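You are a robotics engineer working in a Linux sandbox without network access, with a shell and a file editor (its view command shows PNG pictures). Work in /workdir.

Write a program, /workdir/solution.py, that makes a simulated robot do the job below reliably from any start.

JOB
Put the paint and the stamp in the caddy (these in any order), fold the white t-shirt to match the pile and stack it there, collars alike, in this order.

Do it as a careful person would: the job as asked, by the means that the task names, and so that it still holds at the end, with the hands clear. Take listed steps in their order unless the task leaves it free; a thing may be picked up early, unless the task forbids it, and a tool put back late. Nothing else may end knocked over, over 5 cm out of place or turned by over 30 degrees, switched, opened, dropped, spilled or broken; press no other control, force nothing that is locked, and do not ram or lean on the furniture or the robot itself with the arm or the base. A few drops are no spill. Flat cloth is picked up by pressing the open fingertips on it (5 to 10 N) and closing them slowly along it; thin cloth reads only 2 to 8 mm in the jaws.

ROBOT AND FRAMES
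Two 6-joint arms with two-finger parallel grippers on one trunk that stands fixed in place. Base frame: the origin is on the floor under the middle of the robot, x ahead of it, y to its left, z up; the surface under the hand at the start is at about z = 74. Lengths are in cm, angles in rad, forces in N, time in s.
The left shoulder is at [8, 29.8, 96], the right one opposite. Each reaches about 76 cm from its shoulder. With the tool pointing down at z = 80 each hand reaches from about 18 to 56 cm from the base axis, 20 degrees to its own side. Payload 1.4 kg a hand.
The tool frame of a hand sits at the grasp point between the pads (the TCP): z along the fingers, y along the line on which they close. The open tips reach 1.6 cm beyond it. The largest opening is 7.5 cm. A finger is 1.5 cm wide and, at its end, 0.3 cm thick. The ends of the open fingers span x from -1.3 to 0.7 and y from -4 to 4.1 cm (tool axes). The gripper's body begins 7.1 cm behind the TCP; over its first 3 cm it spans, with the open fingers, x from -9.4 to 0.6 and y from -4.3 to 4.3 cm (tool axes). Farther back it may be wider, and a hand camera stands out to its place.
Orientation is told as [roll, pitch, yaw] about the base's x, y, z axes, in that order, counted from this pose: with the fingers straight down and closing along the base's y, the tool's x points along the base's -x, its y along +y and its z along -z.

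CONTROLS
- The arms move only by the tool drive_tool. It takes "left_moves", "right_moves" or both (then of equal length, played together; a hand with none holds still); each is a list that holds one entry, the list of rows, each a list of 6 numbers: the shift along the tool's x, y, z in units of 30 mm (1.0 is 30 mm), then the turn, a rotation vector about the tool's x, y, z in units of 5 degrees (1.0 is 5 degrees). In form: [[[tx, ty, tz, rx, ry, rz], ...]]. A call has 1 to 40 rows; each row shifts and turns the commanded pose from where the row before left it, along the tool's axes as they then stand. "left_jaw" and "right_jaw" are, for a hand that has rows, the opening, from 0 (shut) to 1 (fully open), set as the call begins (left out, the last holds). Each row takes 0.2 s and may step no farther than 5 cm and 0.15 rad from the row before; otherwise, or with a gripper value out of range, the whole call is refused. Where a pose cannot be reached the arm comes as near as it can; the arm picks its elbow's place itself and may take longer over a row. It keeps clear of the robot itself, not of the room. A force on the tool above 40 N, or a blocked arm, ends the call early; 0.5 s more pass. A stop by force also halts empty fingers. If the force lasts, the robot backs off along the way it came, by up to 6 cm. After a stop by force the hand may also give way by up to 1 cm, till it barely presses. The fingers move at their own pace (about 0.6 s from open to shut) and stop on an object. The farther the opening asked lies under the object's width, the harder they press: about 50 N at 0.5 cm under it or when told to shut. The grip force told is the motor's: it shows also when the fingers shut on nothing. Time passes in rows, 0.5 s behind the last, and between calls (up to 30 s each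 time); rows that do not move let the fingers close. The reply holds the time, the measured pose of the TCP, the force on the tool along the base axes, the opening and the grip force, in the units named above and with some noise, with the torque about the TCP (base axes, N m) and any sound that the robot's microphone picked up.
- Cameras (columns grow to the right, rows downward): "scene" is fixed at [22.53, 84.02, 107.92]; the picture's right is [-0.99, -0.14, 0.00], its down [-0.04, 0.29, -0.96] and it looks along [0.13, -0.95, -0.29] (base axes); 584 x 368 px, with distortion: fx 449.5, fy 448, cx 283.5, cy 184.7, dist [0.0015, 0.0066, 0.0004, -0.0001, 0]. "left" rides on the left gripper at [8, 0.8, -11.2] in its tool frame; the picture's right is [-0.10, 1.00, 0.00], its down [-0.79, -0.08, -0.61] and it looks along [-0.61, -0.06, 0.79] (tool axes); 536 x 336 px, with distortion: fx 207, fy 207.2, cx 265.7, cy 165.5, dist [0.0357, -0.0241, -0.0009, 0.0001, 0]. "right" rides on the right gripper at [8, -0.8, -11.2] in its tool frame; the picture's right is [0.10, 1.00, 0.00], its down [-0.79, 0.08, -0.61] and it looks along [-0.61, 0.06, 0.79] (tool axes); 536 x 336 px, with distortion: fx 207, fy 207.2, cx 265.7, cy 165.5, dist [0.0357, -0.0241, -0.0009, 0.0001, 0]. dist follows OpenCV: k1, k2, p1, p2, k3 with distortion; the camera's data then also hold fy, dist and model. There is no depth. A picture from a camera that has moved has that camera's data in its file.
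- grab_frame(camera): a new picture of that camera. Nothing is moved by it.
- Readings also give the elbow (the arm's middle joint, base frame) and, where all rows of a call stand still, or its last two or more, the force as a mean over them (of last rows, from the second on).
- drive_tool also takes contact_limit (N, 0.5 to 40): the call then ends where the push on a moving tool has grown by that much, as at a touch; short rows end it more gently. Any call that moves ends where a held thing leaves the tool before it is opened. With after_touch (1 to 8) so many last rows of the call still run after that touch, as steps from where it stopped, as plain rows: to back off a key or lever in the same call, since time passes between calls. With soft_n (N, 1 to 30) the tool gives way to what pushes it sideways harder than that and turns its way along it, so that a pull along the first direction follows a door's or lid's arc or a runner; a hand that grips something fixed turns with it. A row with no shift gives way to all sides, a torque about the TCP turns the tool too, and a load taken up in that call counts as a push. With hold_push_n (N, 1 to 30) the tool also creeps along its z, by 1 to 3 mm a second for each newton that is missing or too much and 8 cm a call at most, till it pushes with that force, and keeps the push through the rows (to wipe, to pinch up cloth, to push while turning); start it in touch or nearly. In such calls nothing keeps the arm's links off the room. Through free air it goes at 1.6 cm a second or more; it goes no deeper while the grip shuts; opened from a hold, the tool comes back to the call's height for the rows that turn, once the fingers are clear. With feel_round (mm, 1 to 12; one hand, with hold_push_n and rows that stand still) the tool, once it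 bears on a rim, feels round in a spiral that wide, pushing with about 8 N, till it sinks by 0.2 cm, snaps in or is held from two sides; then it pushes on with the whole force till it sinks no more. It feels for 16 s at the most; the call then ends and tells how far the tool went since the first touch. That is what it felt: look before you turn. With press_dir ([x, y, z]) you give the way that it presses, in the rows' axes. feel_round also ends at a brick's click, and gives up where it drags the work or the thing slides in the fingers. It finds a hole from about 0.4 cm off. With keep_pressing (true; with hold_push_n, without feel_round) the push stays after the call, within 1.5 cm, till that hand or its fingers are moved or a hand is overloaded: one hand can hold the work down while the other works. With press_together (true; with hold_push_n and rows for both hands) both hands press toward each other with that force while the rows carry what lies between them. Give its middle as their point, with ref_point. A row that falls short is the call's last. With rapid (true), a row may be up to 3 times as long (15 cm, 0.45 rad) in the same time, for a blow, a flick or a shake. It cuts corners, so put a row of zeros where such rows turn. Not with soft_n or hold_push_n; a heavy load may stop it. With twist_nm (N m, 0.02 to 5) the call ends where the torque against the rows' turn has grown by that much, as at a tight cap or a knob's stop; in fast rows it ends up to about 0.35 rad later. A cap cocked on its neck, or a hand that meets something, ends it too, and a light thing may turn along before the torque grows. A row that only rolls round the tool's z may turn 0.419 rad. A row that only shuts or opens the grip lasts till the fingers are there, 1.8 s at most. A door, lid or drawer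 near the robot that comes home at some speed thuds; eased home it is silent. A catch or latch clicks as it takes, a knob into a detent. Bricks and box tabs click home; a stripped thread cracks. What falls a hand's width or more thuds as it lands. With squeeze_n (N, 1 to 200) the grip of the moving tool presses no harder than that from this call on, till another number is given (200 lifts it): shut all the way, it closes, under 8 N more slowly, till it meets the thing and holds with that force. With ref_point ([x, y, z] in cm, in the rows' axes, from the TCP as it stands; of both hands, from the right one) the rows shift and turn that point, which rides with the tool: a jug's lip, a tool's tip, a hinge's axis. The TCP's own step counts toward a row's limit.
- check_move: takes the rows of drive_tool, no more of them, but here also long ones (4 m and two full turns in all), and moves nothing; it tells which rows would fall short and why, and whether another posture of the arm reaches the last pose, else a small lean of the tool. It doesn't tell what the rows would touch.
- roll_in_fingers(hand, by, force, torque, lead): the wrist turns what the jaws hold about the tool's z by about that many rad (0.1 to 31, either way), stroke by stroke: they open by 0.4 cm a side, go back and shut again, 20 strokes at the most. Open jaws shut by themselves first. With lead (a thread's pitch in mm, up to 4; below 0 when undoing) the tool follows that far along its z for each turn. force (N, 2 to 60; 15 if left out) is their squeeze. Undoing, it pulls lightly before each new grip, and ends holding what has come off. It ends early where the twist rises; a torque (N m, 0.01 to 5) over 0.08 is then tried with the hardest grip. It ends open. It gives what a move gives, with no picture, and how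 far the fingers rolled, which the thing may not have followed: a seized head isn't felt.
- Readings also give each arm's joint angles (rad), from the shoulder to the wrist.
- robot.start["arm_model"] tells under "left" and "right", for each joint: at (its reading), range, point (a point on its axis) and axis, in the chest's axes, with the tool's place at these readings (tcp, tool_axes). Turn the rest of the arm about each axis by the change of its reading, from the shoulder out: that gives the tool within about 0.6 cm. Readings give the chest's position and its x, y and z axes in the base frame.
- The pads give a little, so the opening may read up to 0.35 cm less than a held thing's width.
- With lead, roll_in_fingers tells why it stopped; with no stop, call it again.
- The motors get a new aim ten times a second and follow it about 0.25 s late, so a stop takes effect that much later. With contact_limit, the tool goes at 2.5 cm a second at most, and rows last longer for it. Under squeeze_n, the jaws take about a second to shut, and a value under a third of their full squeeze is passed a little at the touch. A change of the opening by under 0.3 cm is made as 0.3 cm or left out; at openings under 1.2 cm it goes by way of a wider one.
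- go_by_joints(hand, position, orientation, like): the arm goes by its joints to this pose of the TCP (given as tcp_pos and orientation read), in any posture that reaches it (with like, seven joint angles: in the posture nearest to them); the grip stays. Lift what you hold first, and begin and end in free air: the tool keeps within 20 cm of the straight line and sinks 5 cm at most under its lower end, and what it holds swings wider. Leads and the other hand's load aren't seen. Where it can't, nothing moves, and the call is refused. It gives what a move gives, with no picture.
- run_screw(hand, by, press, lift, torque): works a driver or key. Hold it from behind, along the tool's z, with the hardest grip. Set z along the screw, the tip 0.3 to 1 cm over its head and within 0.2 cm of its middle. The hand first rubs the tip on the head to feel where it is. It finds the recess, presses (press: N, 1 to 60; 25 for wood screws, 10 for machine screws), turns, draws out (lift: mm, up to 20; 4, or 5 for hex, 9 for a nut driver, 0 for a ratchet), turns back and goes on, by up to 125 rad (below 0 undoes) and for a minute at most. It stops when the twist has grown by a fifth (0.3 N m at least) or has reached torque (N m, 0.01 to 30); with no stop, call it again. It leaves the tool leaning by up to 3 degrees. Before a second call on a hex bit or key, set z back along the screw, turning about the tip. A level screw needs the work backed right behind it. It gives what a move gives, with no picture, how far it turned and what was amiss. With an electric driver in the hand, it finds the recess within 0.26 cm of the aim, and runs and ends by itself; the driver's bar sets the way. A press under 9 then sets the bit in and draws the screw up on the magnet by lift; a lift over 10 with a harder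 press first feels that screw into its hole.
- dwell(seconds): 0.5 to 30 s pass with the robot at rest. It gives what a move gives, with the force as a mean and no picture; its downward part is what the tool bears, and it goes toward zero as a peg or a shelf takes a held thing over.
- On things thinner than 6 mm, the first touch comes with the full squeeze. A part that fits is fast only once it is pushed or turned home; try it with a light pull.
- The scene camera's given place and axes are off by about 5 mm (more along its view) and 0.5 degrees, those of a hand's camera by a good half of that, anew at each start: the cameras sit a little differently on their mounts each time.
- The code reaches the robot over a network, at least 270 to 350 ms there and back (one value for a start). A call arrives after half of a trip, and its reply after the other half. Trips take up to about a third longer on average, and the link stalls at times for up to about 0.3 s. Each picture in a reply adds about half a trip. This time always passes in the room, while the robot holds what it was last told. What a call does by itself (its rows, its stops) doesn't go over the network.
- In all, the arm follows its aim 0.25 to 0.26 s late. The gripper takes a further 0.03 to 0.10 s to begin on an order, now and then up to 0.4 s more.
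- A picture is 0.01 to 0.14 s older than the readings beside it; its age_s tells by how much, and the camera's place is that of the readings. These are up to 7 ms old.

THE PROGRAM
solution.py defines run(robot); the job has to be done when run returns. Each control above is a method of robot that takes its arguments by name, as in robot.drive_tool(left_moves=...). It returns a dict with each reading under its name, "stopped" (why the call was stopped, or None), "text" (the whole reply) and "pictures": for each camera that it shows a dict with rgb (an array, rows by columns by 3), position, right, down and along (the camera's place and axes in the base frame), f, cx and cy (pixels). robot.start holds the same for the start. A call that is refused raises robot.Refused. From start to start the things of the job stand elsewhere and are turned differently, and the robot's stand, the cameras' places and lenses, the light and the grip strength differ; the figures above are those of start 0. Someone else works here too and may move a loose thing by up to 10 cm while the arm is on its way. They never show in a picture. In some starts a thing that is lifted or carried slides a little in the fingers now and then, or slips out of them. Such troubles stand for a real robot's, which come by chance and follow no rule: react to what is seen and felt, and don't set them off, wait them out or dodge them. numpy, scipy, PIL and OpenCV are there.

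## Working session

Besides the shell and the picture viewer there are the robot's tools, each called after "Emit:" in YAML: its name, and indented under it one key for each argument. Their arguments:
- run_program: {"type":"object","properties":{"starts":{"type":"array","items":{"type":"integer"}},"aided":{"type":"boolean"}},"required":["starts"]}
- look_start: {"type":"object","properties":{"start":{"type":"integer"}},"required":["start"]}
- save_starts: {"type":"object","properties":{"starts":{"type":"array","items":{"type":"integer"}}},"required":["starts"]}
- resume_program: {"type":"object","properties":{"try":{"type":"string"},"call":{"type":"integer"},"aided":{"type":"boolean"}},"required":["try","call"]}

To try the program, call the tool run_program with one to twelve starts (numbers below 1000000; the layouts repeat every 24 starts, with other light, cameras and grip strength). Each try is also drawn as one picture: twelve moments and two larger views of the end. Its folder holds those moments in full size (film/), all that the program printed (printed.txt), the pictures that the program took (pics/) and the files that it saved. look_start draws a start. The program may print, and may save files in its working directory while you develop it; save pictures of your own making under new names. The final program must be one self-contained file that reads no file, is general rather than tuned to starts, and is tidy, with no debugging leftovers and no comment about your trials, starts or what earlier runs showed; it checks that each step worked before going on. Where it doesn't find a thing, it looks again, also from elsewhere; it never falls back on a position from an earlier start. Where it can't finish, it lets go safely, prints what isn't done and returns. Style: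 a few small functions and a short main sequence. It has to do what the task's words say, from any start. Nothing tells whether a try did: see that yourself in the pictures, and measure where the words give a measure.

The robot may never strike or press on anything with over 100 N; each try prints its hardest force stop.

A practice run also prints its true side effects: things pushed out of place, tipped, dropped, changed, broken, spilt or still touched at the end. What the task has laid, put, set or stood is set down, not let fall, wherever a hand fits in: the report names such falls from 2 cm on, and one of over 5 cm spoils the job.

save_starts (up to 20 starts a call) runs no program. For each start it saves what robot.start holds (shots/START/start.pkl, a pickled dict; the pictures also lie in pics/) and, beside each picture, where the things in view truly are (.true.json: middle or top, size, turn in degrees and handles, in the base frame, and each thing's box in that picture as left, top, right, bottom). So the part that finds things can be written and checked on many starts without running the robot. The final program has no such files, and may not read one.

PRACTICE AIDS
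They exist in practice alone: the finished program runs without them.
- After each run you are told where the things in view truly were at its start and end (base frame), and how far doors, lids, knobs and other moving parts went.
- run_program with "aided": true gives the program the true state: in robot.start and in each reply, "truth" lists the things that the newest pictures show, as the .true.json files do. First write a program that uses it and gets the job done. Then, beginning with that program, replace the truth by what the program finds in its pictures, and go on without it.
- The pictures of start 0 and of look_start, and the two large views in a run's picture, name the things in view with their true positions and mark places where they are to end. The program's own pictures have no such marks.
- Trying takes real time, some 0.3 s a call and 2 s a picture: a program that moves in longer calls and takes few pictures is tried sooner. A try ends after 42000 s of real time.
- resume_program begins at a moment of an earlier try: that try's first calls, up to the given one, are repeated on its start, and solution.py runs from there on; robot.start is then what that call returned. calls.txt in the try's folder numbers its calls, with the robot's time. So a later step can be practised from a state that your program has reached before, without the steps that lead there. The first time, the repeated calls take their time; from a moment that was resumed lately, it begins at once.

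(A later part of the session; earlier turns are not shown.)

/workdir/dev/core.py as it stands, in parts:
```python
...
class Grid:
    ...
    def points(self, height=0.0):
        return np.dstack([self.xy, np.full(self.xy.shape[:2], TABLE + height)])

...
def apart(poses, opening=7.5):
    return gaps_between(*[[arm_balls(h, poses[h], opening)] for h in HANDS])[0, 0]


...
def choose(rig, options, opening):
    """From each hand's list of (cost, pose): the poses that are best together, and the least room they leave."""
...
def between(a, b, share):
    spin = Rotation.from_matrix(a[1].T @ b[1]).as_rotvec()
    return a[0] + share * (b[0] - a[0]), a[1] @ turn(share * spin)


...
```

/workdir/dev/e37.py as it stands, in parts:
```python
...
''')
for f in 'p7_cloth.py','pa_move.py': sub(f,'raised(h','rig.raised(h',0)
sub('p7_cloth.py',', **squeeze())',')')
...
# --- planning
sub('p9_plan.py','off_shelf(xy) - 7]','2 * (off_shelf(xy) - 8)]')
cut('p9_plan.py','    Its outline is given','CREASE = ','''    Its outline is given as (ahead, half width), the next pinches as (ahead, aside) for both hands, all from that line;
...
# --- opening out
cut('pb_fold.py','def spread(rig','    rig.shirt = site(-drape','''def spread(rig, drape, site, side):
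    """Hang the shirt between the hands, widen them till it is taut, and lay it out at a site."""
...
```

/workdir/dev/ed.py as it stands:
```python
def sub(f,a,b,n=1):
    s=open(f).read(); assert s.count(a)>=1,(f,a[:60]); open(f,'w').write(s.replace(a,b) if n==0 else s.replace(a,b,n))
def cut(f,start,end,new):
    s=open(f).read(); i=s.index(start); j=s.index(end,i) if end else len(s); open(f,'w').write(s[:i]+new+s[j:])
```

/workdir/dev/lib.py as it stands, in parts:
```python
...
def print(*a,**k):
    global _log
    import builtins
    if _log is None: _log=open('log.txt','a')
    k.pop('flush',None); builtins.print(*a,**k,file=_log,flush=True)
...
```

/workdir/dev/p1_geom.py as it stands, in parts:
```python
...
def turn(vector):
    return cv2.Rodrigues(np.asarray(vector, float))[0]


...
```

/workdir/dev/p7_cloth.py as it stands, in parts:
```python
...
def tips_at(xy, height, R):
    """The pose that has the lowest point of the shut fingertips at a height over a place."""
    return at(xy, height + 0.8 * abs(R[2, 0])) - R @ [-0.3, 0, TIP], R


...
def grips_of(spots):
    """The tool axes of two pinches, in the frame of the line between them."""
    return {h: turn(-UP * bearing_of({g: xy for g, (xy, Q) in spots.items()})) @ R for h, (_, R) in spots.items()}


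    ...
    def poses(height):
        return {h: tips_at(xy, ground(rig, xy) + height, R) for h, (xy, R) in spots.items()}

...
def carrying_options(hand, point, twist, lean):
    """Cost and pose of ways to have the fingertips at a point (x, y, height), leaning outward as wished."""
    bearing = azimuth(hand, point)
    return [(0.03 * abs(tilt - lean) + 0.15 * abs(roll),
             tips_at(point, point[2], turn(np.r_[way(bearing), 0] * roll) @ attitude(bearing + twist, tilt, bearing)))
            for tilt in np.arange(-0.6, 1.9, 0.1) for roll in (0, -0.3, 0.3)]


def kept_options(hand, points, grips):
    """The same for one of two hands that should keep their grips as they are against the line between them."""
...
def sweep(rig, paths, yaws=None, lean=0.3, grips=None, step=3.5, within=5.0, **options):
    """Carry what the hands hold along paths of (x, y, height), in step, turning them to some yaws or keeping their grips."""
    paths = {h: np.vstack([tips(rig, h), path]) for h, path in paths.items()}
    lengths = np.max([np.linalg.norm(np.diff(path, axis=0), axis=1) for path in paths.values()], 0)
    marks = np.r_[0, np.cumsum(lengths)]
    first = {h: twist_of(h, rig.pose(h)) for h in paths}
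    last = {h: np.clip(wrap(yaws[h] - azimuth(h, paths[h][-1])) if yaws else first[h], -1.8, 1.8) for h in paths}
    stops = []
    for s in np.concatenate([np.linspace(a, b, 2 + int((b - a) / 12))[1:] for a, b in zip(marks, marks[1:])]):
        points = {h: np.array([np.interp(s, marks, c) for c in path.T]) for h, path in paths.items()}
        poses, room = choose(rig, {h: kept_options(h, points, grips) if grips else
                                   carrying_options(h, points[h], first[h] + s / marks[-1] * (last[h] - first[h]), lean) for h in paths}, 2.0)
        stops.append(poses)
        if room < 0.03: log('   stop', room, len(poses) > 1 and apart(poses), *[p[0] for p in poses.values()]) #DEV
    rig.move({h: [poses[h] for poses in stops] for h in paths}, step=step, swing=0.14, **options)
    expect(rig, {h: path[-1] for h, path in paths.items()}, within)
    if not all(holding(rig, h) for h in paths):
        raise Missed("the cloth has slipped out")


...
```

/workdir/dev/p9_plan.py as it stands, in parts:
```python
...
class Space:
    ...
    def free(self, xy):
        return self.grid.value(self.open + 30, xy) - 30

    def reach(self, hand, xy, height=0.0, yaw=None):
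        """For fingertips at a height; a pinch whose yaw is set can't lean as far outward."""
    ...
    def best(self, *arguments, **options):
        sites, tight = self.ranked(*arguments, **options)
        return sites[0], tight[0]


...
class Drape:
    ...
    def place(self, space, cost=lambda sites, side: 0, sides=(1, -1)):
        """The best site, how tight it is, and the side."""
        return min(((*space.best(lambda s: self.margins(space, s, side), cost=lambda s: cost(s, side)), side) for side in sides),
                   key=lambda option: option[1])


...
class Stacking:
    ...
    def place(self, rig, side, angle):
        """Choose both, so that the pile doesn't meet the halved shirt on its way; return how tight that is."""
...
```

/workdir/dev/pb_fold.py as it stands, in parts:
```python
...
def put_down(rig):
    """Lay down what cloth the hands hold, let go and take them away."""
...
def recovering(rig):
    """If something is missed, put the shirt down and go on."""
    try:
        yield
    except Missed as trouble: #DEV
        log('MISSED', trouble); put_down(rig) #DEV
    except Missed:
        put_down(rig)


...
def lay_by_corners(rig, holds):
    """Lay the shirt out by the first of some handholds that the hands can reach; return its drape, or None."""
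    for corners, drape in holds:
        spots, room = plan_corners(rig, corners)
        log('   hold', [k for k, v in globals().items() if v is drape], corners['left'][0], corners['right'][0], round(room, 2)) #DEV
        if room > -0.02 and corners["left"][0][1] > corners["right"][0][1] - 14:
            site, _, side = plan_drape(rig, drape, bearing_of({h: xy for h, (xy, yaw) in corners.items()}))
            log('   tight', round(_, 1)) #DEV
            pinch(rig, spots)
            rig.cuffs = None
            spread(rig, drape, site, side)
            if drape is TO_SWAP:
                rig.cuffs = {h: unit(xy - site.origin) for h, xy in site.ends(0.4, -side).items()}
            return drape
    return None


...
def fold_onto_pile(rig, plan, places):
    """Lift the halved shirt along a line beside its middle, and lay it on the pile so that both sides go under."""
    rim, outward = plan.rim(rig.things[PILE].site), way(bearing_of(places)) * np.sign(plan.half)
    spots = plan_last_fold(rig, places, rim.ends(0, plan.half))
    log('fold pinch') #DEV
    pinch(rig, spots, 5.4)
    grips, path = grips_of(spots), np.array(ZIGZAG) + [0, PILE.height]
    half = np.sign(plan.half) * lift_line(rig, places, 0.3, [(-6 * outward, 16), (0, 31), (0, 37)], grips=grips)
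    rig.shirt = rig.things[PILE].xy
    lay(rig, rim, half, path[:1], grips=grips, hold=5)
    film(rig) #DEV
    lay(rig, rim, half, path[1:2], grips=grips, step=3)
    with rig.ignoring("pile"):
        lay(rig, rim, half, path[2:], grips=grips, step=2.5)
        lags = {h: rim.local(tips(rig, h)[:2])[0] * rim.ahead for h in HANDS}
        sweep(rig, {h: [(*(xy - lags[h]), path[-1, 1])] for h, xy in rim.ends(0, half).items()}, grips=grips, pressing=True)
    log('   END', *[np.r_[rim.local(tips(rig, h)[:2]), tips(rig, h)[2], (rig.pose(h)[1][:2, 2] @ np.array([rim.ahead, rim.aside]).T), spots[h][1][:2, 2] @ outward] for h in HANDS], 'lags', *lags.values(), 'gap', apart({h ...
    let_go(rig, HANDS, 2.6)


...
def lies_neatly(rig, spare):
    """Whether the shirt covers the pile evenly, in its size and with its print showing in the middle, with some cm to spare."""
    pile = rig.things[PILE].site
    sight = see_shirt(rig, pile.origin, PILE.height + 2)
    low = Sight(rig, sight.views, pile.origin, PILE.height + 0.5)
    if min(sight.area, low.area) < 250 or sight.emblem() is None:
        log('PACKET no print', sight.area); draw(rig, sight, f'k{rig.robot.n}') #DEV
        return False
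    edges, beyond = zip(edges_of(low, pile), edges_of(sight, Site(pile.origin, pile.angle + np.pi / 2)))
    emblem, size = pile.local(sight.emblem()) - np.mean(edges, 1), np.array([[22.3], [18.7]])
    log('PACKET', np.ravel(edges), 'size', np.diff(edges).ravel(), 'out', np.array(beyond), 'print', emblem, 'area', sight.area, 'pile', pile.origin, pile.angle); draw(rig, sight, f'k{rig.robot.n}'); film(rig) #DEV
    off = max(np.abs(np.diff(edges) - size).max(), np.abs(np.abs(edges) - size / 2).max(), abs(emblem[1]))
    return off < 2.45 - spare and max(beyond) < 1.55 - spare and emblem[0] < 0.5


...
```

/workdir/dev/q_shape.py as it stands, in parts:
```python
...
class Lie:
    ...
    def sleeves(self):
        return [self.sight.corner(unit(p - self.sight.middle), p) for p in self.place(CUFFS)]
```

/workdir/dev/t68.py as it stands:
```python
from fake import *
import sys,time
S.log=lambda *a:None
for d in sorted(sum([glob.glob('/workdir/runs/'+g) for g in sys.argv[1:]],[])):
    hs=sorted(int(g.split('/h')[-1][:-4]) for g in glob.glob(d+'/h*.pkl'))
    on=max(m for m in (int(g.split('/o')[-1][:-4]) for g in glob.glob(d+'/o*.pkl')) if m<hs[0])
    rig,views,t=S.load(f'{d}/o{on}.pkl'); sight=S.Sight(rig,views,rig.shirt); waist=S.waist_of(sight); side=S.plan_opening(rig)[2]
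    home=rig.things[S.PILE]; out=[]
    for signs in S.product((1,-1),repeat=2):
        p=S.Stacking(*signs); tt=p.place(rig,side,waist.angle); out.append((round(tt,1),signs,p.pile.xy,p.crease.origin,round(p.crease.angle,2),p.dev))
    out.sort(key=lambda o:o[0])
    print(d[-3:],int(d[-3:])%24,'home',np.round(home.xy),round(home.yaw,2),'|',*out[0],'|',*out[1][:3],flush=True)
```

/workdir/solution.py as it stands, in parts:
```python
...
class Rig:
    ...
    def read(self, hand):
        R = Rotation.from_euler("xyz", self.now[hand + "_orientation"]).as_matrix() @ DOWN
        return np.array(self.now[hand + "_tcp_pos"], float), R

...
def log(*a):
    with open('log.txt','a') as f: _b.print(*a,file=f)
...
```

```bash
cd /workdir/dev; cat p1_geom.py p2_vision.py
```

```text
"""Put the paint and the stamp in the caddy, then fold the white t-shirt and stack it on the pile.

Lengths are in cm.  "World" poses lie in a frame that is calibrated on the grain of the table;
"read" poses are those that the robot reports and is steered by.
"""
import re
from contextlib import contextmanager, suppress
from itertools import permutations, product

import cv2
import numpy as np
from scipy import ndimage
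from scipy.optimize import least_squares, minimize
from scipy.spatial import cKDTree
from scipy.spatial.distance import cdist
from scipy.spatial.transform import Rotation

HANDS = ("left", "right")
TABLE = 74.0
UP = np.array([0.0, 0.0, 1.0])


class Failed(Exception):
    """A step that could not be done."""


class Missed(Exception):
    """A go at something that went wrong and may be repeated."""


# ---------------------------------------------------------------- geometry and the arms

BASE = {"left": np.array([6.0, 30.0, 96.0]), "right": np.array([6.0, -30.0, 96.0])}
UPPER, FORE, WRIST, KINK = 26.4, 25.22, 7.39, 0.2403
TOOL = np.array([4.39, 0.0, 16.65])
DOWN = np.diag([-1.0, 1.0, -1.0])
TIP = 1.6


def other(hand):
    return HANDS[hand == "left"]


def unit(v):
    return np.asarray(v, float) / (np.linalg.norm(v) + 1e-12)


def way(angle):
    return np.array([np.cos(angle), np.sin(angle)])


def heading(v):
    return float(np.arctan2(v[1], v[0]))


def perp(v):
    return np.array([-v[1], v[0]])


def wrap(angle):
    return (angle + np.pi) % (2 * np.pi) - np.pi


def at(xy, height):
    return np.array([xy[0], xy[1], TABLE + height])


def turn(vector):
    return cv2.Rodrigues(np.asarray(vector, float))[0]


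class Site:
    """A frame on the table, or an array of them."""

    def __init__(self, origin, angle):
        self.origin, self.angle = np.asarray(origin, float), angle
        self.ahead = np.stack([np.cos(angle), np.sin(angle)], -1)
        self.aside = self.ahead[..., ::-1] * [-1, 1]

    def __call__(self, ahead, aside):
        return self.origin + ahead * self.ahead + aside * self.aside

    def __getitem__(self, index):
        return Site(self.origin[index], self.angle[index])

    def local(self, xy):
        return np.stack([(xy - self.origin) @ self.ahead, (xy - self.origin) @ self.aside], -1)

    def ends(self, ahead, half):
        """Places for both hands on a line across it: the left one `half` to the side, the right one opposite."""
        return {"left": self(ahead, half), "right": self(ahead, -half)}


def azimuth(hand, p):
    p = np.asarray(p)
    return np.arctan2(p[..., 1] - BASE[hand][1], p[..., 0] - BASE[hand][0])


def attitude(yaw, tilt=0.0, toward=None):
    """Tool axes: fingers down and turned by yaw, their tips swung by tilt toward a heading."""
    axis = -perp(way(yaw if toward is None else toward))
    return turn(np.r_[axis, 0] * tilt) @ turn(UP * yaw) @ DOWN


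def joints(hand, p, R):
    """The joint angles of a pose, and how far inside their ranges they lie."""
    w = p - R @ TOOL - BASE[hand]
    swing = heading(w)
    M = turn(-UP * swing) @ R
    side, pitch = np.arcsin(np.clip(M[1, 2], -1, 1)), np.arctan2(M[0, 2], -M[2, 2])
    r, h = np.hypot(w[0], w[1]) - 2 - WRIST * np.sin(pitch), w[2] + WRIST * np.cos(pitch)
    span = np.hypot(r, h)
    bend = np.arccos(np.clip((span ** 2 - UPPER ** 2 - FORE ** 2) / (2 * UPPER * FORE), -1, 1))
    lift = np.arctan2(r, h) - np.arctan2(FORE * np.sin(bend), UPPER + FORE * np.cos(bend))
    nod = np.pi - pitch - lift - bend - KINK
    roll = heading(np.array([-np.cos(pitch), 0, -np.sin(pitch)]) @ M)
    room = min((UPPER + FORE - span) / 12, lift + 1.536, 2.059 - lift, 2.6 - bend,
               1.536 - abs(nod), 1.536 - abs(side), 2.059 - abs(roll))
    return np.array([swing, lift, bend, nod, side, roll]), room


def chain(hand, q):
    """Shoulder, elbow, wrist, hand and TCP of an arm, and the tool's axes."""
    swing, lift, bend, nod, side, roll = q
    pitch = np.pi - nod - lift - bend - KINK
    steps = [(2, np.pi / 2), (UPPER, lift), (FORE, lift + bend), (WRIST, np.pi - pitch)]
    Z = turn(UP * swing)
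    points = BASE[hand] + np.cumsum([[n * np.sin(a), 0, n * np.cos(a)] for n, a in steps], 0) @ Z.T
    R = Z @ turn([0, -pitch, 0]) @ turn([side, 0, 0]) @ turn([0, 0, roll]) @ DOWN
    return np.vstack([points, points[-1] + R @ TOOL]), R


# Expected sizes of an arm's errors: joint offsets, sag, shift of its base, camera mount.
ERROR_SIZE = np.array([.015, .01, .01, .06, .06, .06] + [.015, .015, .015, .01] + [2.5, 2.5, 1.]
                      + [.005] * 3 + [.25] * 3)


def corrected(hand, pose, error, q=None):
    """Where a read pose truly lies, given the arm's errors."""
    q = joints(hand, *pose)[0] if q is None else q
    fore, pitch = np.sin(q[1] + q[2]), np.sin(q[1] + q[2] + q[3] + KINK)
    sag = error[6:10] * [np.sin(q[1]) + 0.6 * fore, fore, pitch, np.sin(q[5])]
    (read, read_axes), (true, true_axes) = chain(hand, q), chain(hand, q + error[:6] + np.r_[0, sag, 0])
    return pose[0] + true[-1] - read[-1] + error[10:13], true_axes @ read_axes.T @ pose[1]


# ---------------------------------------------------------------- pictures

class View:
    """A picture of a hand camera, with the readings of both arms when it was taken."""

    def __init__(self, rig, hand, picture):
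        self.rig, self.hand, self.lens = rig, hand, picture
        self.read = {h: rig.read(h) for h in HANDS}
        self.opening = rig.opening(hand)
        axes = np.column_stack([picture[k] for k in ("right", "down", "along")])
        p, R = self.read[hand]
        self.mount = R.T @ (picture["position"] - p), R.T @ axes
        self.q = joints(hand, p, R)[0]
        rgb = np.asarray(picture["rgb"], np.float32) + 4
        self.shade = np.log(rgb.mean(2))
        self.rgb = cv2.GaussianBlur(rgb, (0, 0), 0.8)
        self.clear = self.unhidden()
        self.known_hues = None

    def camera(self, error=None):
        error = self.rig.error[self.hand] if error is None else error
        p, R = corrected(self.hand, self.read[self.hand], error, self.q)
        return p + R @ (self.mount[0] + error[16:]), R @ turn(error[13:16]) @ self.mount[1]

    def pixels(self, points, camera=None, kind=np.float32):
        """Columns and rows at which points appear; far outside the picture if they don't."""
        p, R = camera or self.camera()
        c = (points - p) @ R
        x, y = (c[..., i] / np.maximum(c[..., 2], 1e-3) for i in (0, 1))
        k1, k2, p1, p2, k3 = self.lens["dist"]
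        r2 = np.minimum(x * x + y * y, 3.0)
        bulge = 1 + r2 * (k1 + r2 * (k2 + r2 * k3))
        u = self.lens["f"] * (x * bulge + 2 * p1 * x * y + p2 * (r2 + 2 * x * x)) + self.lens["cx"]
        v = self.lens["fy"] * (y * bulge + 2 * p2 * x * y + p1 * (r2 + 2 * y * y)) + self.lens["cy"]
        return [np.clip(np.where(c[..., 2] > 0.5, w, -999), -999, 1999).astype(kind) for w in (u, v)]

    def unhidden(self):
        """The pixels that show neither this hand's gripper, nor either arm, nor their shelf."""
        clear = np.ones(self.shade.shape, np.uint8)
        half = self.opening / 2
        solids = [[(x, s * (half + y), z) for x, y, z in
                   [(1, -.3, 2), (-1.6, -.3, 2), (1, .7, 2), (-1.6, .7, 2), (1.2, -.3, -7.5), (1.2, 3.6, -6.4),
                    (-9.6, -.3, -6.4), (-9.6, 3.6, -6.4)]] for s in (-1, 1)]
        solids.append([(x, y, z) for x in (1.2, -9.6) for y in (-5.4, 5.4) for z in (-6.6, -14)])
        for solid in solids:
            outline = np.column_stack(self.pixels(np.array(solid), self.mount))
            cv2.fillConvexPoly(clear, cv2.convexHull(outline.astype(np.int32)), 0)
        camera = self.camera()
        shelf = np.stack(np.meshgrid(np.linspace(-10, 16.3, 14), np.linspace(-44, 44, 45), [79.5, 86]), -1)
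        outline = np.column_stack(self.pixels(shelf.reshape(-1, 3), camera))
        outline = outline[(np.abs(outline - [268, 168]) < [480, 400]).all(1)]
        if len(outline) > 2:
            cv2.fillConvexPoly(clear, cv2.convexHull(outline.astype(np.int32)), 0)
        for hand in HANDS:
            links, R = chain(hand, joints(hand, *self.read[hand])[0])
            links = np.vstack([BASE[hand] - 10 * UP, links[:-1], links[-1] - R @ [3, 0, 4]])
            links = links[:3] if hand == self.hand else links
            for ball in np.linspace(links[:-1], links[1:], 8).reshape(-1, 3):
                depth = (ball - camera[0]) @ camera[1][:, 2]
                if depth > 7:
                    u, v = self.pixels(ball, camera)
                    stretch = np.linalg.norm(ball - camera[0]) / depth
                    cv2.circle(clear, (int(u), int(v)), int(6.5 * self.lens["f"] * min(stretch, 2) / depth), 0, -1)
        return cv2.erode(clear, np.ones((7, 7), np.uint8), borderValue=0)

    def hues(self, cast=None):
        """Log red/green, log blue/green and log brightness, all counted from the table's."""
        if cast is None and self.known_hues is not None:
            return self.known_hues
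        red, green, blue = np.log(self.rgb).transpose(2, 0, 1)
        hues = np.dstack([red - green, blue - green, np.log(self.rgb.max(2))])
        hues[..., :2] -= self.rig.cast[self.hand] if cast is None else cast
        table = hues[(np.abs(hues[..., :2]).max(-1) < 0.06) & (hues[..., 2] > 4.3), 2]
        hues[..., 2] -= np.median(table) if len(table) > 2000 else 5.2
        self.known_hues = hues if cast is None else None
        return hues

    def sample(self, image, points, camera=None):
        return cv2.remap(image.astype(np.float32), *self.pixels(points, camera), cv2.INTER_LINEAR)


def bare(hues):
    red, blue, light = np.moveaxis(hues, -1, 0)
    return (red > -0.13) & (red < 0.3) & (abs(blue - 0.33 * red) < 0.075) & (light > -1.2)


def white(hues):
    red, blue, light = np.moveaxis(hues, -1, 0)
    return (red < -0.17) & (red > -0.55) & (abs(blue + 0.09) < 0.12) & (light > -1.1)


def yellow(hues):
    red, blue, light = np.moveaxis(hues, -1, 0)
    return (blue < -0.45) & (red < -0.28 - 0.2 * blue) & (light > -1.6)


def teal(hues):
    red, blue, light = np.moveaxis(hues, -1, 0)
    return (red < -0.75) & (blue > -0.1) & (light > -1.8)


def scarlet(hues):
    red, blue, light = np.moveaxis(hues, -1, 0)
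    return (red > 0.5) & (blue < 0.55) & (light > -0.7)


def wooden(hues):
    red, blue, light = np.moveaxis(hues, -1, 0)
    return (blue < -0.24) & (red > -0.28 - 0.2 * blue) & (red < 0.45) & (light > -1.1)


def colour_cast(views):
    """The table's hue in a camera: the reddest of the commonest hues."""
    hues = np.vstack([v.hues(cast=0.0)[(v.clear > 0) & (v.rgb.max(2) > 66)] for v in views])
    edges = np.arange(-0.8, 1.2, 0.02)
    count = ndimage.gaussian_filter(np.histogram2d(hues[:, 0], hues[:, 1], (edges, edges))[0], 1)
    peaks = np.argwhere((count == ndimage.maximum_filter(count, 7)) & (count > 0.15 * count.max()))
    return edges[peaks[np.argmax(peaks.sum(1))]] + 0.01


class Grid:
    """A raster on the table: rows run along x, columns along y."""

    def __init__(self, low, high, cell):
        self.low, self.cell = np.asarray(low, float), cell
        axes = [np.arange(a, b, cell) for a, b in zip(low, high)]
        self.xy = np.stack(np.meshgrid(*axes, indexing="ij"), -1)

    def points(self, height=0.0):
        return np.dstack([self.xy, np.full(self.xy.shape[:2], TABLE + height)])

    def place(self, index):
        return self.low + np.asarray(index) * self.cell

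    def value(self, image, xy):
        index = np.moveaxis((np.asarray(xy, float) - self.low) / self.cell, -1, 0)
        flat = ndimage.map_coordinates(image.astype(np.float32), index.reshape(2, -1), order=1)
        return flat.reshape(index.shape[1:])

    def disc(self, radius):
        size = 2 * int(round(radius / self.cell)) + 1
        return cv2.getStructuringElement(cv2.MORPH_ELLIPSE, (size, size))

    def opened(self, mask, radius):
        return cv2.morphologyEx(mask.astype(np.uint8), cv2.MORPH_OPEN, self.disc(radius)) > 0

    def closed(self, mask, radius):
        return cv2.morphologyEx(mask.astype(np.uint8), cv2.MORPH_CLOSE, self.disc(radius)) > 0

    def distance(self, mask):
        """Distance to the outline of a mask: negative inside it."""
        return (ndimage.distance_transform_edt(~mask) - ndimage.distance_transform_edt(mask)) * self.cell


def largest(mask):
    labels, count = ndimage.label(mask)
    return labels == 1 + np.argmax(np.bincount(labels.ravel())[1:]) if count else mask


def convex(mask):
    corners = [cv2.convexHull(np.argwhere(mask)[:, ::-1].astype(np.int32))] if mask.any() else []
    return cv2.fillPoly(np.zeros(mask.shape, np.uint8), corners, 1) > 0


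def from_above(views, grid, height):
    """The hues on a level plane, each from the view that shows it best, and how well (0: not at all)."""
    points = grid.points(height)
    best, hues = np.zeros(points.shape[:2], np.float32), np.zeros(points.shape, np.float32)
    for view in views:
        camera = view.camera()
        ray = points - camera[0]
        worth = (view.sample(view.clear, points, camera) > 0.99) * ray[..., 2] ** 2 / (ray ** 2).sum(-1) ** 1.5
        seen = view.sample(view.hues(), points, camera)
        better = (worth > best) & (seen[..., 2] > -1.8)
        hues[better], best[better] = seen[better], worth[better]
    return hues, best


def printed(grid, hues, cloth):
    """The places well inside a piece of cloth whose hue isn't the cloth's own."""
    inner = grid.distance(cloth) < -1.3
    plain = np.median(hues[inner], 0) if inner.any() else np.zeros(3)
    return grid.xy[inner & (np.linalg.norm((hues - plain)[..., :2], axis=-1) > 0.25) & (hues[..., 2] > -1.1)]


# ---------------------------------------------------------------- calibration on the table's grain

def grain(view, grid):
    """The table's fine grain as a view shows it from above, and where it does."""
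    points, camera = grid.points(), view.camera()
    usable = cv2.erode((bare(view.hues()) & (view.clear > 0)).astype(np.uint8), np.ones((5, 5), np.uint8))
    steep = np.linalg.norm(points - camera[0], axis=-1) < 2.2 * (camera[0][2] - TABLE)
    mask = ((view.sample(usable, points, camera) > 0.99) & steep).astype(np.float32)

    def mean(image, sigma):
        return cv2.GaussianBlur(image * mask, (0, 0), sigma) / (cv2.GaussianBlur(mask, (0, 0), sigma) + 1e-3)

    shade = view.sample(view.shade, points, camera)
    fine = cv2.GaussianBlur((shade - mean(shade, 3)) * mask, (0, 0), 0.7)
    return fine / (np.sqrt(mean(fine ** 2, 6)) + 1e-3) * mask, cv2.blur(mask, (25, 25))


def matches(first, second, search):
    """Raster places of patches of grain in one view, and where they lie in another."""
    (a, a_cover), (b, b_cover), half = first, second, 12
    found = []
    for i, j in np.argwhere((a_cover[::16, ::16] > 0.95) & (b_cover[::16, ::16] > 0.7)) * 16:
        reach = half + search
        if min(i, j, a.shape[0] - 1 - i, a.shape[1] - 1 - j) < reach:
            continue
        fit = cv2.matchTemplate(b[i - reach:i + reach + 1, j - reach:j + reach + 1],
                                a[i - half:i + half + 1, j - half:j + half + 1], cv2.TM_CCORR)
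        r, c = np.unravel_index(np.argmax(fit), fit.shape)
        if 0 < min(r, c) and max(r, c) < 2 * search and fit[r, c] > 0.3 * (2 * half + 1) ** 2:
            peak = [(up - down) / (2 * (2 * fit[r, c] - up - down))
                    for down, up in (fit[[r - 1, r + 1], c], fit[r, [c - 1, c + 1]])]
            found.append([i, j, i + r - search + peak[0], j + c - search + peak[1]])
    found = np.array(found).reshape(-1, 4)
    if len(found) < 9:
        return found[:0]
    agreed = cv2.findHomography(found[:, :2], found[:, 2:], cv2.RANSAC, 1.2)[1].ravel() > 0
    return found[agreed] if agreed.sum() >= 9 else found[:0]


def calibrate(rig, views, search):
    """Fit the errors of both arms so that all views agree on the grain; return what is left over."""
    grid = Grid((-5, -90), (95, 70), 0.25)
    grains, cameras = [grain(v, grid) for v in views], [v.camera() for v in views]
    pairs, rays = [], []
    for i in range(len(views)):
        for j in range(i):
            found = matches(grains[i], grains[j], int(search / grid.cell))
            for match in found[::max(1, len(found) // 12)]:
                pairs.append((i, j))
                rays.append([(at(grid.place(index), 0) - cameras[k][0]) @ cameras[k][1]
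                             for k, index in ((i, match[:2]), (j, match[2:]))])
    pairs, rays = np.array(pairs).reshape(-1, 2), np.array(rays)
    sides = np.array([HANDS.index(v.hand) for v in views])
    if len(pairs) < 100 or np.count_nonzero(sides[pairs[:, 0]] != sides[pairs[:, 1]]) < 20:
        return np.inf

    def misfit(x):
        errors = dict(zip(HANDS, x.reshape(2, -1) * ERROR_SIZE))
        p, R = map(np.array, zip(*[v.camera(errors[v.hand]) for v in views]))
        d = np.einsum("nkij,nkj->nki", R[pairs], rays)
        spots = p[pairs][..., :2] + d[..., :2] * ((TABLE - p[pairs][..., 2]) / d[..., 2])[..., None]
        rest = [corrected(h, (BASE[h] + [35, 0, -12], DOWN), errors[h])[0] - BASE[h] - [35, 0, -12] for h in HANDS]
        return np.r_[(spots[:, 0] - spots[:, 1]).ravel() / 0.5, x, np.ravel(rest) / 0.5]

    x = np.concatenate([rig.error[h] / ERROR_SIZE for h in HANDS])
    fit = least_squares(misfit, x, loss="soft_l1", max_nfev=15)
    rig.error = dict(zip(HANDS, fit.x.reshape(2, -1) * ERROR_SIZE))
    return 0.5 * np.median(np.linalg.norm(fit.fun[:2 * len(pairs)].reshape(-1, 2), axis=1))
```

```bash
cd /workdir/dev; cat p6_stow.py
```

```text
# ---------------------------------------------------------------- the paint and the stamp

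def look_at(rig, xy, twists=(-0.6, 0.6)):
    """Pictures of a place from above, taken by the nearer hand."""
    hand, views = nearer(xy), []
    for twist in twists:
        pose = vantage(rig, hand, xy, twist=twist)
        if pose is not None:
            rig.travel({hand: pose, other(hand): parked(other(hand))}, jaws={hand: 7.5})
            views.append(rig.look(hand))
    return views


def locate(rig, kind, near=None):
    """Look for a thing near a place, then all over the table, and note it as an obstacle."""
    for attempt in range(4):
        if near is None:
            thing = find(tour(rig), kind, rig.table)
        else:
            thing = find(look_at(rig, near, (-0.6, 0.6) if attempt % 2 == 0 else (-1.3, 0, 1.3)), kind, rig.table)
            if thing and thing.misfit < 0.6 and np.linalg.norm(thing.xy - near) < (5 if attempt < 2 else 15):
                return rig.note(thing)
        near = thing.xy if thing else None
    raise Failed(f"the {kind.name} was not found")


def take_stock(rig):
    """Calibrate the arms and find what is on the table."""
    views = survey(rig)
    rig.table = Table(views)
    for kind in (CADDY, STAMP, PAINT, PILE):
        thing = find(views, kind, rig.table)
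        if thing and thing.misfit < 0.6 and kind is not PILE:
            rig.note(thing)
        else:
            locate(rig, kind, thing and thing.xy)
    rig.heap = largest_white(rig, views)[::20]
    rig.shirt = rig.heap.mean(0)


def margin_in(caddy, thing):
    """How far a thing stays from the caddy's walls, on their inside."""
    posts = thing.posts()
    return ([6.0, 3.8] - np.abs(caddy.site.local(posts[:, :2])) - posts[:, 2:3]).min()


def berth(caddy, thing, stowed):
    """The thing as it is to end in the caddy: clear of the walls and of what is there, the low stamp at the near end."""
    def worth(goal):
        gaps = [np.linalg.norm(a[:2] - b[:2]) - a[2] - b[2] for a in goal.posts() for t in stowed for b in t.posts()]
        return min([margin_in(caddy, goal), 1.2] + [0.5 * gap for gap in gaps]) + 0.02 * (goal.xy - caddy.xy) @ end

    base = BASE[nearer(caddy.xy)][:2]
    end = caddy.site.ahead * np.sign(caddy.site.ahead @ (base - caddy.xy if thing.kind is STAMP else caddy.xy - base))
    yaw = caddy.yaw + np.pi * (np.cos(caddy.yaw - thing.yaw) < 0)
    spots = [caddy.xy + a * way(yaw) + b * perp(way(yaw)) for a in np.arange(-3.6, 3.7, 0.3) for b in np.arange(-1.5, 1.6, 0.5)]
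    return max((Thing(thing.kind, [*xy, yaw], thing.lying) for xy in spots), key=worth)


def holds_for(rig, thing, goal):
    """The hand, and its poses at the thing and at its goal, that leave the most room."""
    height = thing.kind.radius + 0.3 if thing.lying else 4.7
    plans = []
    for hand in HANDS:
        for tilt in np.arange(0, 0.85, 0.14):
            def worth(xy, yaw):
                poses = [(at(xy, height + lift), attitude(yaw, tilt)) for lift in (0.4, 7)]
                return min(0.15, *[rig.room(hand, pose, 5.5) for pose in poses]) - 0.02 * abs(wrap(yaw - azimuth(hand, xy)))

            if thing.lying:
                yaws = max([(thing.yaw + k, goal.yaw + k) for k in (0, np.pi)],
                           key=lambda pair: min(worth(thing.xy, pair[0]), worth(goal.xy, pair[1])))
            else:
                yaws = [max(azimuth(hand, t.xy) + np.arange(-1.5, 1.6, 0.5), key=lambda yaw: worth(t.xy, yaw))
                        for t in (thing, goal)]
            room = min(worth(thing.xy, yaws[0]), worth(goal.xy, yaws[1]))
            plans.append((room - 0.05 * tilt, hand, height, tilt, yaws))
    return max(plans, key=lambda plan: plan[0])[1:]


def carry(rig, hand, thing, goal, height, tilt, yaws):
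    """Take a held thing to above its goal, no higher than what stands in the way asks for."""
    posts = np.vstack(list(rig.obstacles.values()))
    ends = [wrap(yaw - azimuth(hand, t.xy)) + azimuth(hand, t.xy) for yaw, t in zip(yaws, (thing, goal))]
    poses = []
    for share in np.linspace(0, 1, 2 + int(np.linalg.norm(goal.xy - thing.xy) / 3)):
        xy, R = thing.xy + share * (goal.xy - thing.xy), attitude(ends[0] + share * (ends[1] - ends[0]), tilt)
        near = np.linalg.norm(posts[:, :2] - xy, axis=1) - posts[:, 2] < 10
        poses.append((at(xy, height + 1.8 + posts[near, 3].max(initial=0)), R))
    return rig.move({hand: poses}, step=3.5)


def pick_up(rig, hand, thing, height, R):
    """Look once more from just above a thing and take it; false if it has moved or isn't held."""
    rig.travel({hand: (at(thing.xy, 13), R), other(hand): parked(other(hand))}, jaws={hand: 7.5})
    seen = find([rig.look(hand)], thing.kind, rig.table)
    if not seen or np.linalg.norm(seen.xy - thing.xy) > 2 or seen.misfit > 0.6:
        return False
    xy = (thing.xy + seen.xy) / 2
    grasp = at(xy, height), R
    if not rig.move({hand: [(at(xy, 13), R), grasp]}, step=2, jaws={hand: 6.2}):
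        return False
    rig.settle({hand: grasp}, 0.4)
    rig.grip({hand: 0}, rows=6, squeeze_n=16)
    return 1.0 < rig.opening(hand) < 4.3


def gone(view, caddy):
    """Whether a picture shows bare table where the caddy should stand."""
    points = np.array([[at(caddy.site(a, b), 2) for a in np.linspace(-5.5, 5.5, 12) for b in np.linspace(-3.3, 3.3, 8)]])
    in_sight = view.sample(view.clear, points) > 0.99
    return (in_sight & bare(view.sample(view.hues(), points))).sum() > 0.12 * in_sight.sum() + 2


def set_down(rig, hand, xy, height, R):
    """Lower a held thing till it stands; false if it lands on something higher."""
    rig.settle({hand: (at(xy, rig.pose(hand)[0][2] - TABLE), R)}, 0.3)
    rig.move({hand: [(at(xy, height + 1.5), R)]}, step=1.5)
    rig.move({hand: [(at(xy, height - 0.1), R)]}, step=0.6, pressing=True)
    return rig.pose(hand)[0][2] < TABLE + height + 2


def put_in_caddy(rig, thing, caddy, stowed):
    """One go at taking a thing to the caddy; if it can't be set down in it, it goes back to where it stood."""
    goal = berth(caddy, thing, stowed)
    with rig.ignoring(thing.kind.name, "caddy"):
        hand, height, tilt, yaws = holds_for(rig, thing, goal)
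    with rig.ignoring(thing.kind.name):
        held = pick_up(rig, hand, thing, height, attitude(yaws[0], tilt))
        width = rig.opening(hand)
        if held:
            arrived = carry(rig, hand, thing, goal, height, tilt, yaws) and not gone(rig.look(hand), caddy)
            if rig.opening(hand) > 1.0 and not (arrived and set_down(rig, hand, goal.xy, height, attitude(yaws[1], tilt))):
                carry(rig, hand, Thing(thing.kind, [*rig.pose(hand)[0][:2], 0]), thing, height, tilt, yaws[::-1])
                set_down(rig, hand, thing.xy, height - 0.4, attitude(yaws[0], tilt))
    rig.grip({hand: min(width + 1.6, 7.5)}, squeeze_n=200)
    p, R = rig.pose(hand)
    rig.move({hand: [(at(p, 13.5), R)]}, step=2.5)
    return p[:2]


def stow(rig):
    """Put the stamp and the paint in the caddy, and see that they are in it."""
    for _ in range(10):
        caddy = rig.things[CADDY]
        stowed = [rig.things[k] for k in (STAMP, PAINT) if margin_in(caddy, rig.things[k]) > -1.5]
        waiting = [rig.things[k] for k in (STAMP, PAINT) if rig.things[k] not in stowed]
        if not waiting:
            return
        locate(rig, waiting[0].kind, put_in_caddy(rig, waiting[0], caddy, stowed))
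        locate(rig, CADDY, caddy.xy)
    raise Failed("the paint and the stamp are not both in the caddy")
```

```bash
cd /workdir/dev; python3 - <<'E'
from ed import *
sub('pb_fold.py','''    except Missed as trouble: #DEV
        log('MISSED', trouble); put_down(rig) #DEV
    except Missed:
        put_down(rig)
''','''    except Missed as trouble:
        log('MISSED', trouble) #DEV
        print(f"Trying again: {trouble}")
        put_down(rig)
''')
sub('pb_fold.py','''    return off < 2.45 - spare and''','''    print(f"The folded shirt's size and edges are within {off:.1f} cm of the pile's, and {max(beyond):.1f} cm stick out")
    return off < 2.45 - spare and''')
E
cat > final.sh <<'E'
#!/bin/bash
cd /workdir/dev; cat p?_*.py | grep -v '#DEV' > ../solution.py; python3 -m py_compile ../solution.py
python3 - <<'P'
import ast,builtins,re
src=open('/workdir/solution.py').read(); tree=ast.parse(src)
stores={n.id for n in ast.walk(tree) if isinstance(n,ast.Name) and isinstance(n.ctx,ast.Store)}|{n.name for n in ast.walk(tree) if isinstance(n,(ast.FunctionDef,ast.ClassDef))}|{a.asname or a.name for n in ast.walk(tree) if isinstance(n,(ast.Import,ast.ImportFrom)) for a in n.names}
args={a.arg for n in ast.walk(tree) if isinstance(n,ast.arguments) for a in n.args+n.kwonlyargs+[x for x in (n.vararg,n.kwarg) if x]}|{n.name for n in ast.walk(tree) if isinstance(n,ast.ExceptHandler)}
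loads={n.id for n in ast.walk(tree) if isinstance(n,ast.Name) and isinstance(n.ctx,ast.Load)}; attrs={n.attr for n in ast.walk(tree) if isinstance(n,ast.Attribute) and isinstance(n.ctx,ast.Load)}
print('undefined',loads-stores-args-set(dir(builtins))); print('unused',{s for s in stores-loads-attrs if not s.startswith('_')})
print('attrs never read',{n.attr for n in ast.walk(tree) if isinstance(n,ast.Attribute) and isinstance(n.ctx,ast.Store)}-attrs)
for f in ast.walk(tree):
    if isinstance(f,ast.FunctionDef):
        L={n.id for n in ast.walk(f) if isinstance(n,ast.Name) and isinstance(n.ctx,ast.Load)}
        u={n.id for n in ast.walk(f) if isinstance(n,ast.Name) and isinstance(n.ctx,ast.Store)}|{a.arg for a in f.args.args}
        if u-L-{'_','self'}: print(' ',f.name,u-L-{'_','self'})
L=src.split('\n'); print(len(L),'lines; longest',max(map(len,L)),sum(len(l)>135 for l in L),'over 135')
P
E
chmod +x final.sh; ./final.sh; grep -n -i -E 'dev|log\(|truth|start[0-9]|layout' ../solution.py; awk 'length>135 {print FILENAME":"FNR": "length}' ../solution.py
```

```text
undefined set()
unused {'minimize'}
attrs never read set()
  grips_of {'Q'}
  sweep {'room'}
  lay_by_corners {'yaw'}
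2092 lines; longest 142 8 over 135
161:        self.shade = np.log(rgb.mean(2))
216:        red, green, blue = np.log(self.rgb).transpose(2, 0, 1)
217:        hues = np.dstack([red - green, blue - green, np.log(self.rgb.max(2))])
../solution.py:849: 140
../solution.py:1141: 141
../solution.py:1156: 142
../solution.py:1216: 138
../solution.py:1293: 139
../solution.py:1487: 136
../solution.py:1540: 141
../solution.py:1607: 136
```

```bash
cd /workdir/dev; for n in 849 1141 1156 1216 1293 1487 1540 1607; do sed -n ${n}p ../solution.py; done
```

```text
        for_it, seen = (sum(v.sample(v.clear * test(v.hues()), points) for v in views) for test in (bare, lambda hues: hues[..., 2] > -1.8))
    return [(0.1 * abs(tilt) + 0.05 * abs(roll), tips_at(point, point[2], turn(roll * unit(np.cross(R[:, 1], UP))) @ R @ turn([0, tilt, 0])))
                                   carrying_options(h, points[h], first[h] + s / marks[-1] * (last[h] - first[h]), lean) for h in paths}, 2.0)
        return self.grid.place(cv2.findContours(self.mask.astype(np.uint8), cv2.RETR_EXTERNAL, cv2.CHAIN_APPROX_NONE)[0][0][::4, 0, ::-1])
        found.append((site, max(np.abs(widths - 31).max() / 2.5, np.ptp(hems) / 2.5, (31.5 - tops.min()) / 2.5, (20 - sleeves.min()) / 3)))
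        gaps = [np.min([np.maximum(abs(cloth[..., 0] - a) - 11.5, abs(cloth[..., 1] - b) - 9.5) for a, b in (goal, 0.7 * goal)], (0, 1))
        site, more = space.best(lambda s: [cKDTree(used).query(s.origin)[0] - 13, space.free(s.origin) - 7, space.reach(hand, s.origin) - 6],
        rows = [between(a, b, share) for a, b in zip(poses, poses[1:]) for share in np.linspace(0, 1, 1 + rows_for(a, b, 1.3, 0.1))[1:]]
```

```bash
cd /workdir/dev; python3 - <<'E'
from ed import *
sub('p1_geom.py','import least_squares, minimize','import least_squares')
sub('p7_cloth.py','{g: xy for g, (xy, Q) in spots.items()}','{g: xy for g, (xy, _) in spots.items()}')
sub('pb_fold.py','{h: xy for h, (xy, yaw) in corners.items()}','{h: xy for h, (xy, _) in corners.items()}')
sub('p7_cloth.py','''        poses, room = choose(rig, {h: kept_options(h, points, grips) if grips else
                                   carrying_options(h, points[h], first[h] + s / marks[-1] * (last[h] - first[h]), lean) for h in paths}, 2.0)
        stops.append(poses)
        if room < 0.03: log('   stop', room, len(poses) > 1 and apart(poses), *[p[0] for p in poses.values()]) #DEV
''','''        twists = {h: first[h] + s / marks[-1] * (last[h] - first[h]) for h in paths}
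        stops.append(choose(rig, {h: kept_options(h, points, grips) if grips else carrying_options(h, points[h], twists[h], lean)
                                  for h in paths}, 2.0)[0])
''')
sub('p5_things.py','for v in views) for test in (bare,','for v in views)\n                        for test in (bare,')
sub('p7_cloth.py','0.05 * abs(roll), tips_at(point, point[2], turn(roll * unit','0.05 * abs(roll),\n             tips_at(point, point[2], turn(roll * unit')
sub('p8_shirt.py','''        return self.grid.place(cv2.findContours(self.mask.astype(np.uint8), cv2.RETR_EXTERNAL, cv2.CHAIN_APPROX_NONE)[0][0][::4, 0, ::-1])''','''        edge = cv2.findContours(self.mask.astype(np.uint8), cv2.RETR_EXTERNAL, cv2.CHAIN_APPROX_NONE)[0][0]
        return self.grid.place(edge[::4, 0, ::-1])''')
sub('p8_shirt.py','''        found.append((site, max(np.abs(widths - 31).max() / 2.5, np.ptp(hems) / 2.5, (31.5 - tops.min()) / 2.5, (20 - sleeves.min()) / 3)))''','''        flaws = np.abs(widths - 31).max() / 2.5, np.ptp(hems) / 2.5, (31.5 - tops.min()) / 2.5, (20 - sleeves.min()) / 3
        found.append((site, max(flaws)))''')
sub('p9_plan.py','''        gaps = [np.min([np.maximum(abs(cloth[..., 0] - a) - 11.5, abs(cloth[..., 1] - b) - 9.5) for a, b in (goal, 0.7 * goal)], (0, 1))''','''        gaps = [np.min([(abs(cloth - place) - [11.5, 9.5]).max(-1) for place in (goal, 0.7 * goal)], (0, 1))''')
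sub('pa_move.py','''        site, more = space.best(lambda s: [cKDTree(used).query(s.origin)[0] - 13, space.free(s.origin) - 7, space.reach(hand, s.origin) - 6],''','''        site, more = space.best(lambda s: [cKDTree(used).query(s.origin)[0] - 13, space.free(s.origin) - 7,
                                           space.reach(hand, s.origin) - 6],''')
sub('pa_move.py','''        rows = [between(a, b, share) for a, b in zip(poses, poses[1:]) for share in''','''        rows = [between(a, b, share) for a, b in zip(poses, poses[1:])
                for share in''')
sub('pb_fold.py','path[:1], grips=grips, hold=5)','path[:1], grips=grips, hold=8)')
E
./build.sh e_full.py; sed -i 's/p=S.Stacking(\*signs)/p=S.Stacking(*signs,home)/' t68.py; python3 t68.py '040_start175' '040_start170' '039_start151'; python3 dry2.py 7 | tail -5;  grep -a -E '^(PLAN|stack)' /tmp/dry_start0/log.txt | cut -c1-150 | tail
```

```text
151 7 home [ 19. -48.] 5.24 | 16.3 (-1, -1) [ 40. -40.] [ 46. -10.] 3.14 [ 5.5  8.6 -0.3 34.  25. ] | 18.0 (1, -1) [ 42. -38.]
170 2 home [ 48. -45.] 6.8 | 5.9 (-1, 1) [ 42. -18.] [30. 18.] 3.32 [  3.9   1.5   3.3   9.  264. ] | 8.2 (1, 1) [ 40. -18.]
175 7 home [ 19. -48.] 5.25 | 16.4 (-1, -1) [ 40. -40.] [ 46. -10.] 3.14 [ 5.5  8.6 -0.3 34.  22. ] | 18.0 (1, -1) [ 42. -38.]
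119.91616415977478
PLAN side 1 held -1 collar -1 pile [ 40. -38.] crease [40.  2.] 2.443460952792061 [ 4.5  8.8  1.4 15.  46. ]
PLAN side 1 held -1 collar -1 pile [ 40. -38.] crease [40.  2.] 2.443460952792061 [ 4.5  8.8  1.4 15.  46. ]
PLAN side 1 held -1 collar -1 pile [ 40. -38.] crease [40.  2.] 2.443460952792061 [ 4.5  8.8  1.4 15.  46. ]
stack [20.85 10.55] 0.0 rubbing [0.] gain 62.431367756429424 2.0
stack [13.35  7.53] -0.22 rubbing [0.] gain 35.58375535948069 4.0
stack [13.56 -0.77] -0.67 rubbing [0.] gain 37.06105709846744 -2.0
stack [ 5.49 -0.69] -0.45 rubbing [0.] gain 4.320222232596188 -4.0
stack [ 4.02 -1.22] -0.36 rubbing [0.] gain -0.47343326779017403 2.0
```

```bash
cd /workdir/dev; ./final.sh; mkdir -p old/v041; cp p?_*.py ../solution.py old/v041/; tail -48 ../solution.py
```

```text
undefined set()
unused set()
attrs never read set()
2098 lines; longest 135 0 over 135

# ---------------------------------------------------------------- the job

def put_away(rig):
    with rig.minding(rig.heap, 6):
        stow(rig)


def make_room(rig):
    goal = parking(rig)
    with rig.minding(rig.heap, 6):
        slide_caddy(rig, goal)


def return_pile(rig, home):
    sight = see_shirt(rig, rig.things[PILE].xy, PILE.height + 2)
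    if not (push_home(rig, sight, home) if len(covering(rig, sight)) > 100 else drag_pile(rig, home)):
        raise Failed("the pile is not back in its place")


def return_caddy(rig, home):
    see_caddy(rig, rig.things[CADDY])
    slide_caddy(rig, home)
    stow(rig)


def done(rig, step, *arguments):
    """Take a step; if it can't be done, say so and let go safely."""
    try:
        step(rig, *arguments)
        return True
    except (Failed, Missed, rig.robot.Refused) as trouble:
        print(f"Not done ({step.__name__}): {trouble}")
        put_down(rig)
        return False


def run(robot):
    rig = Rig(robot)
    if done(rig, take_stock) and done(rig, put_away):
        pile, caddy = rig.things[PILE], rig.things[CADDY]
        done(rig, make_room)
        done(rig, fold_and_stack, pile)
        done(rig, return_pile, pile)
        done(rig, return_caddy, caddy)
    else:
        print("Not done: the shirt is not folded")
    rig.travel({h: parked(h) for h in HANDS}, jaws={h: 7.5 for h in HANDS})
```

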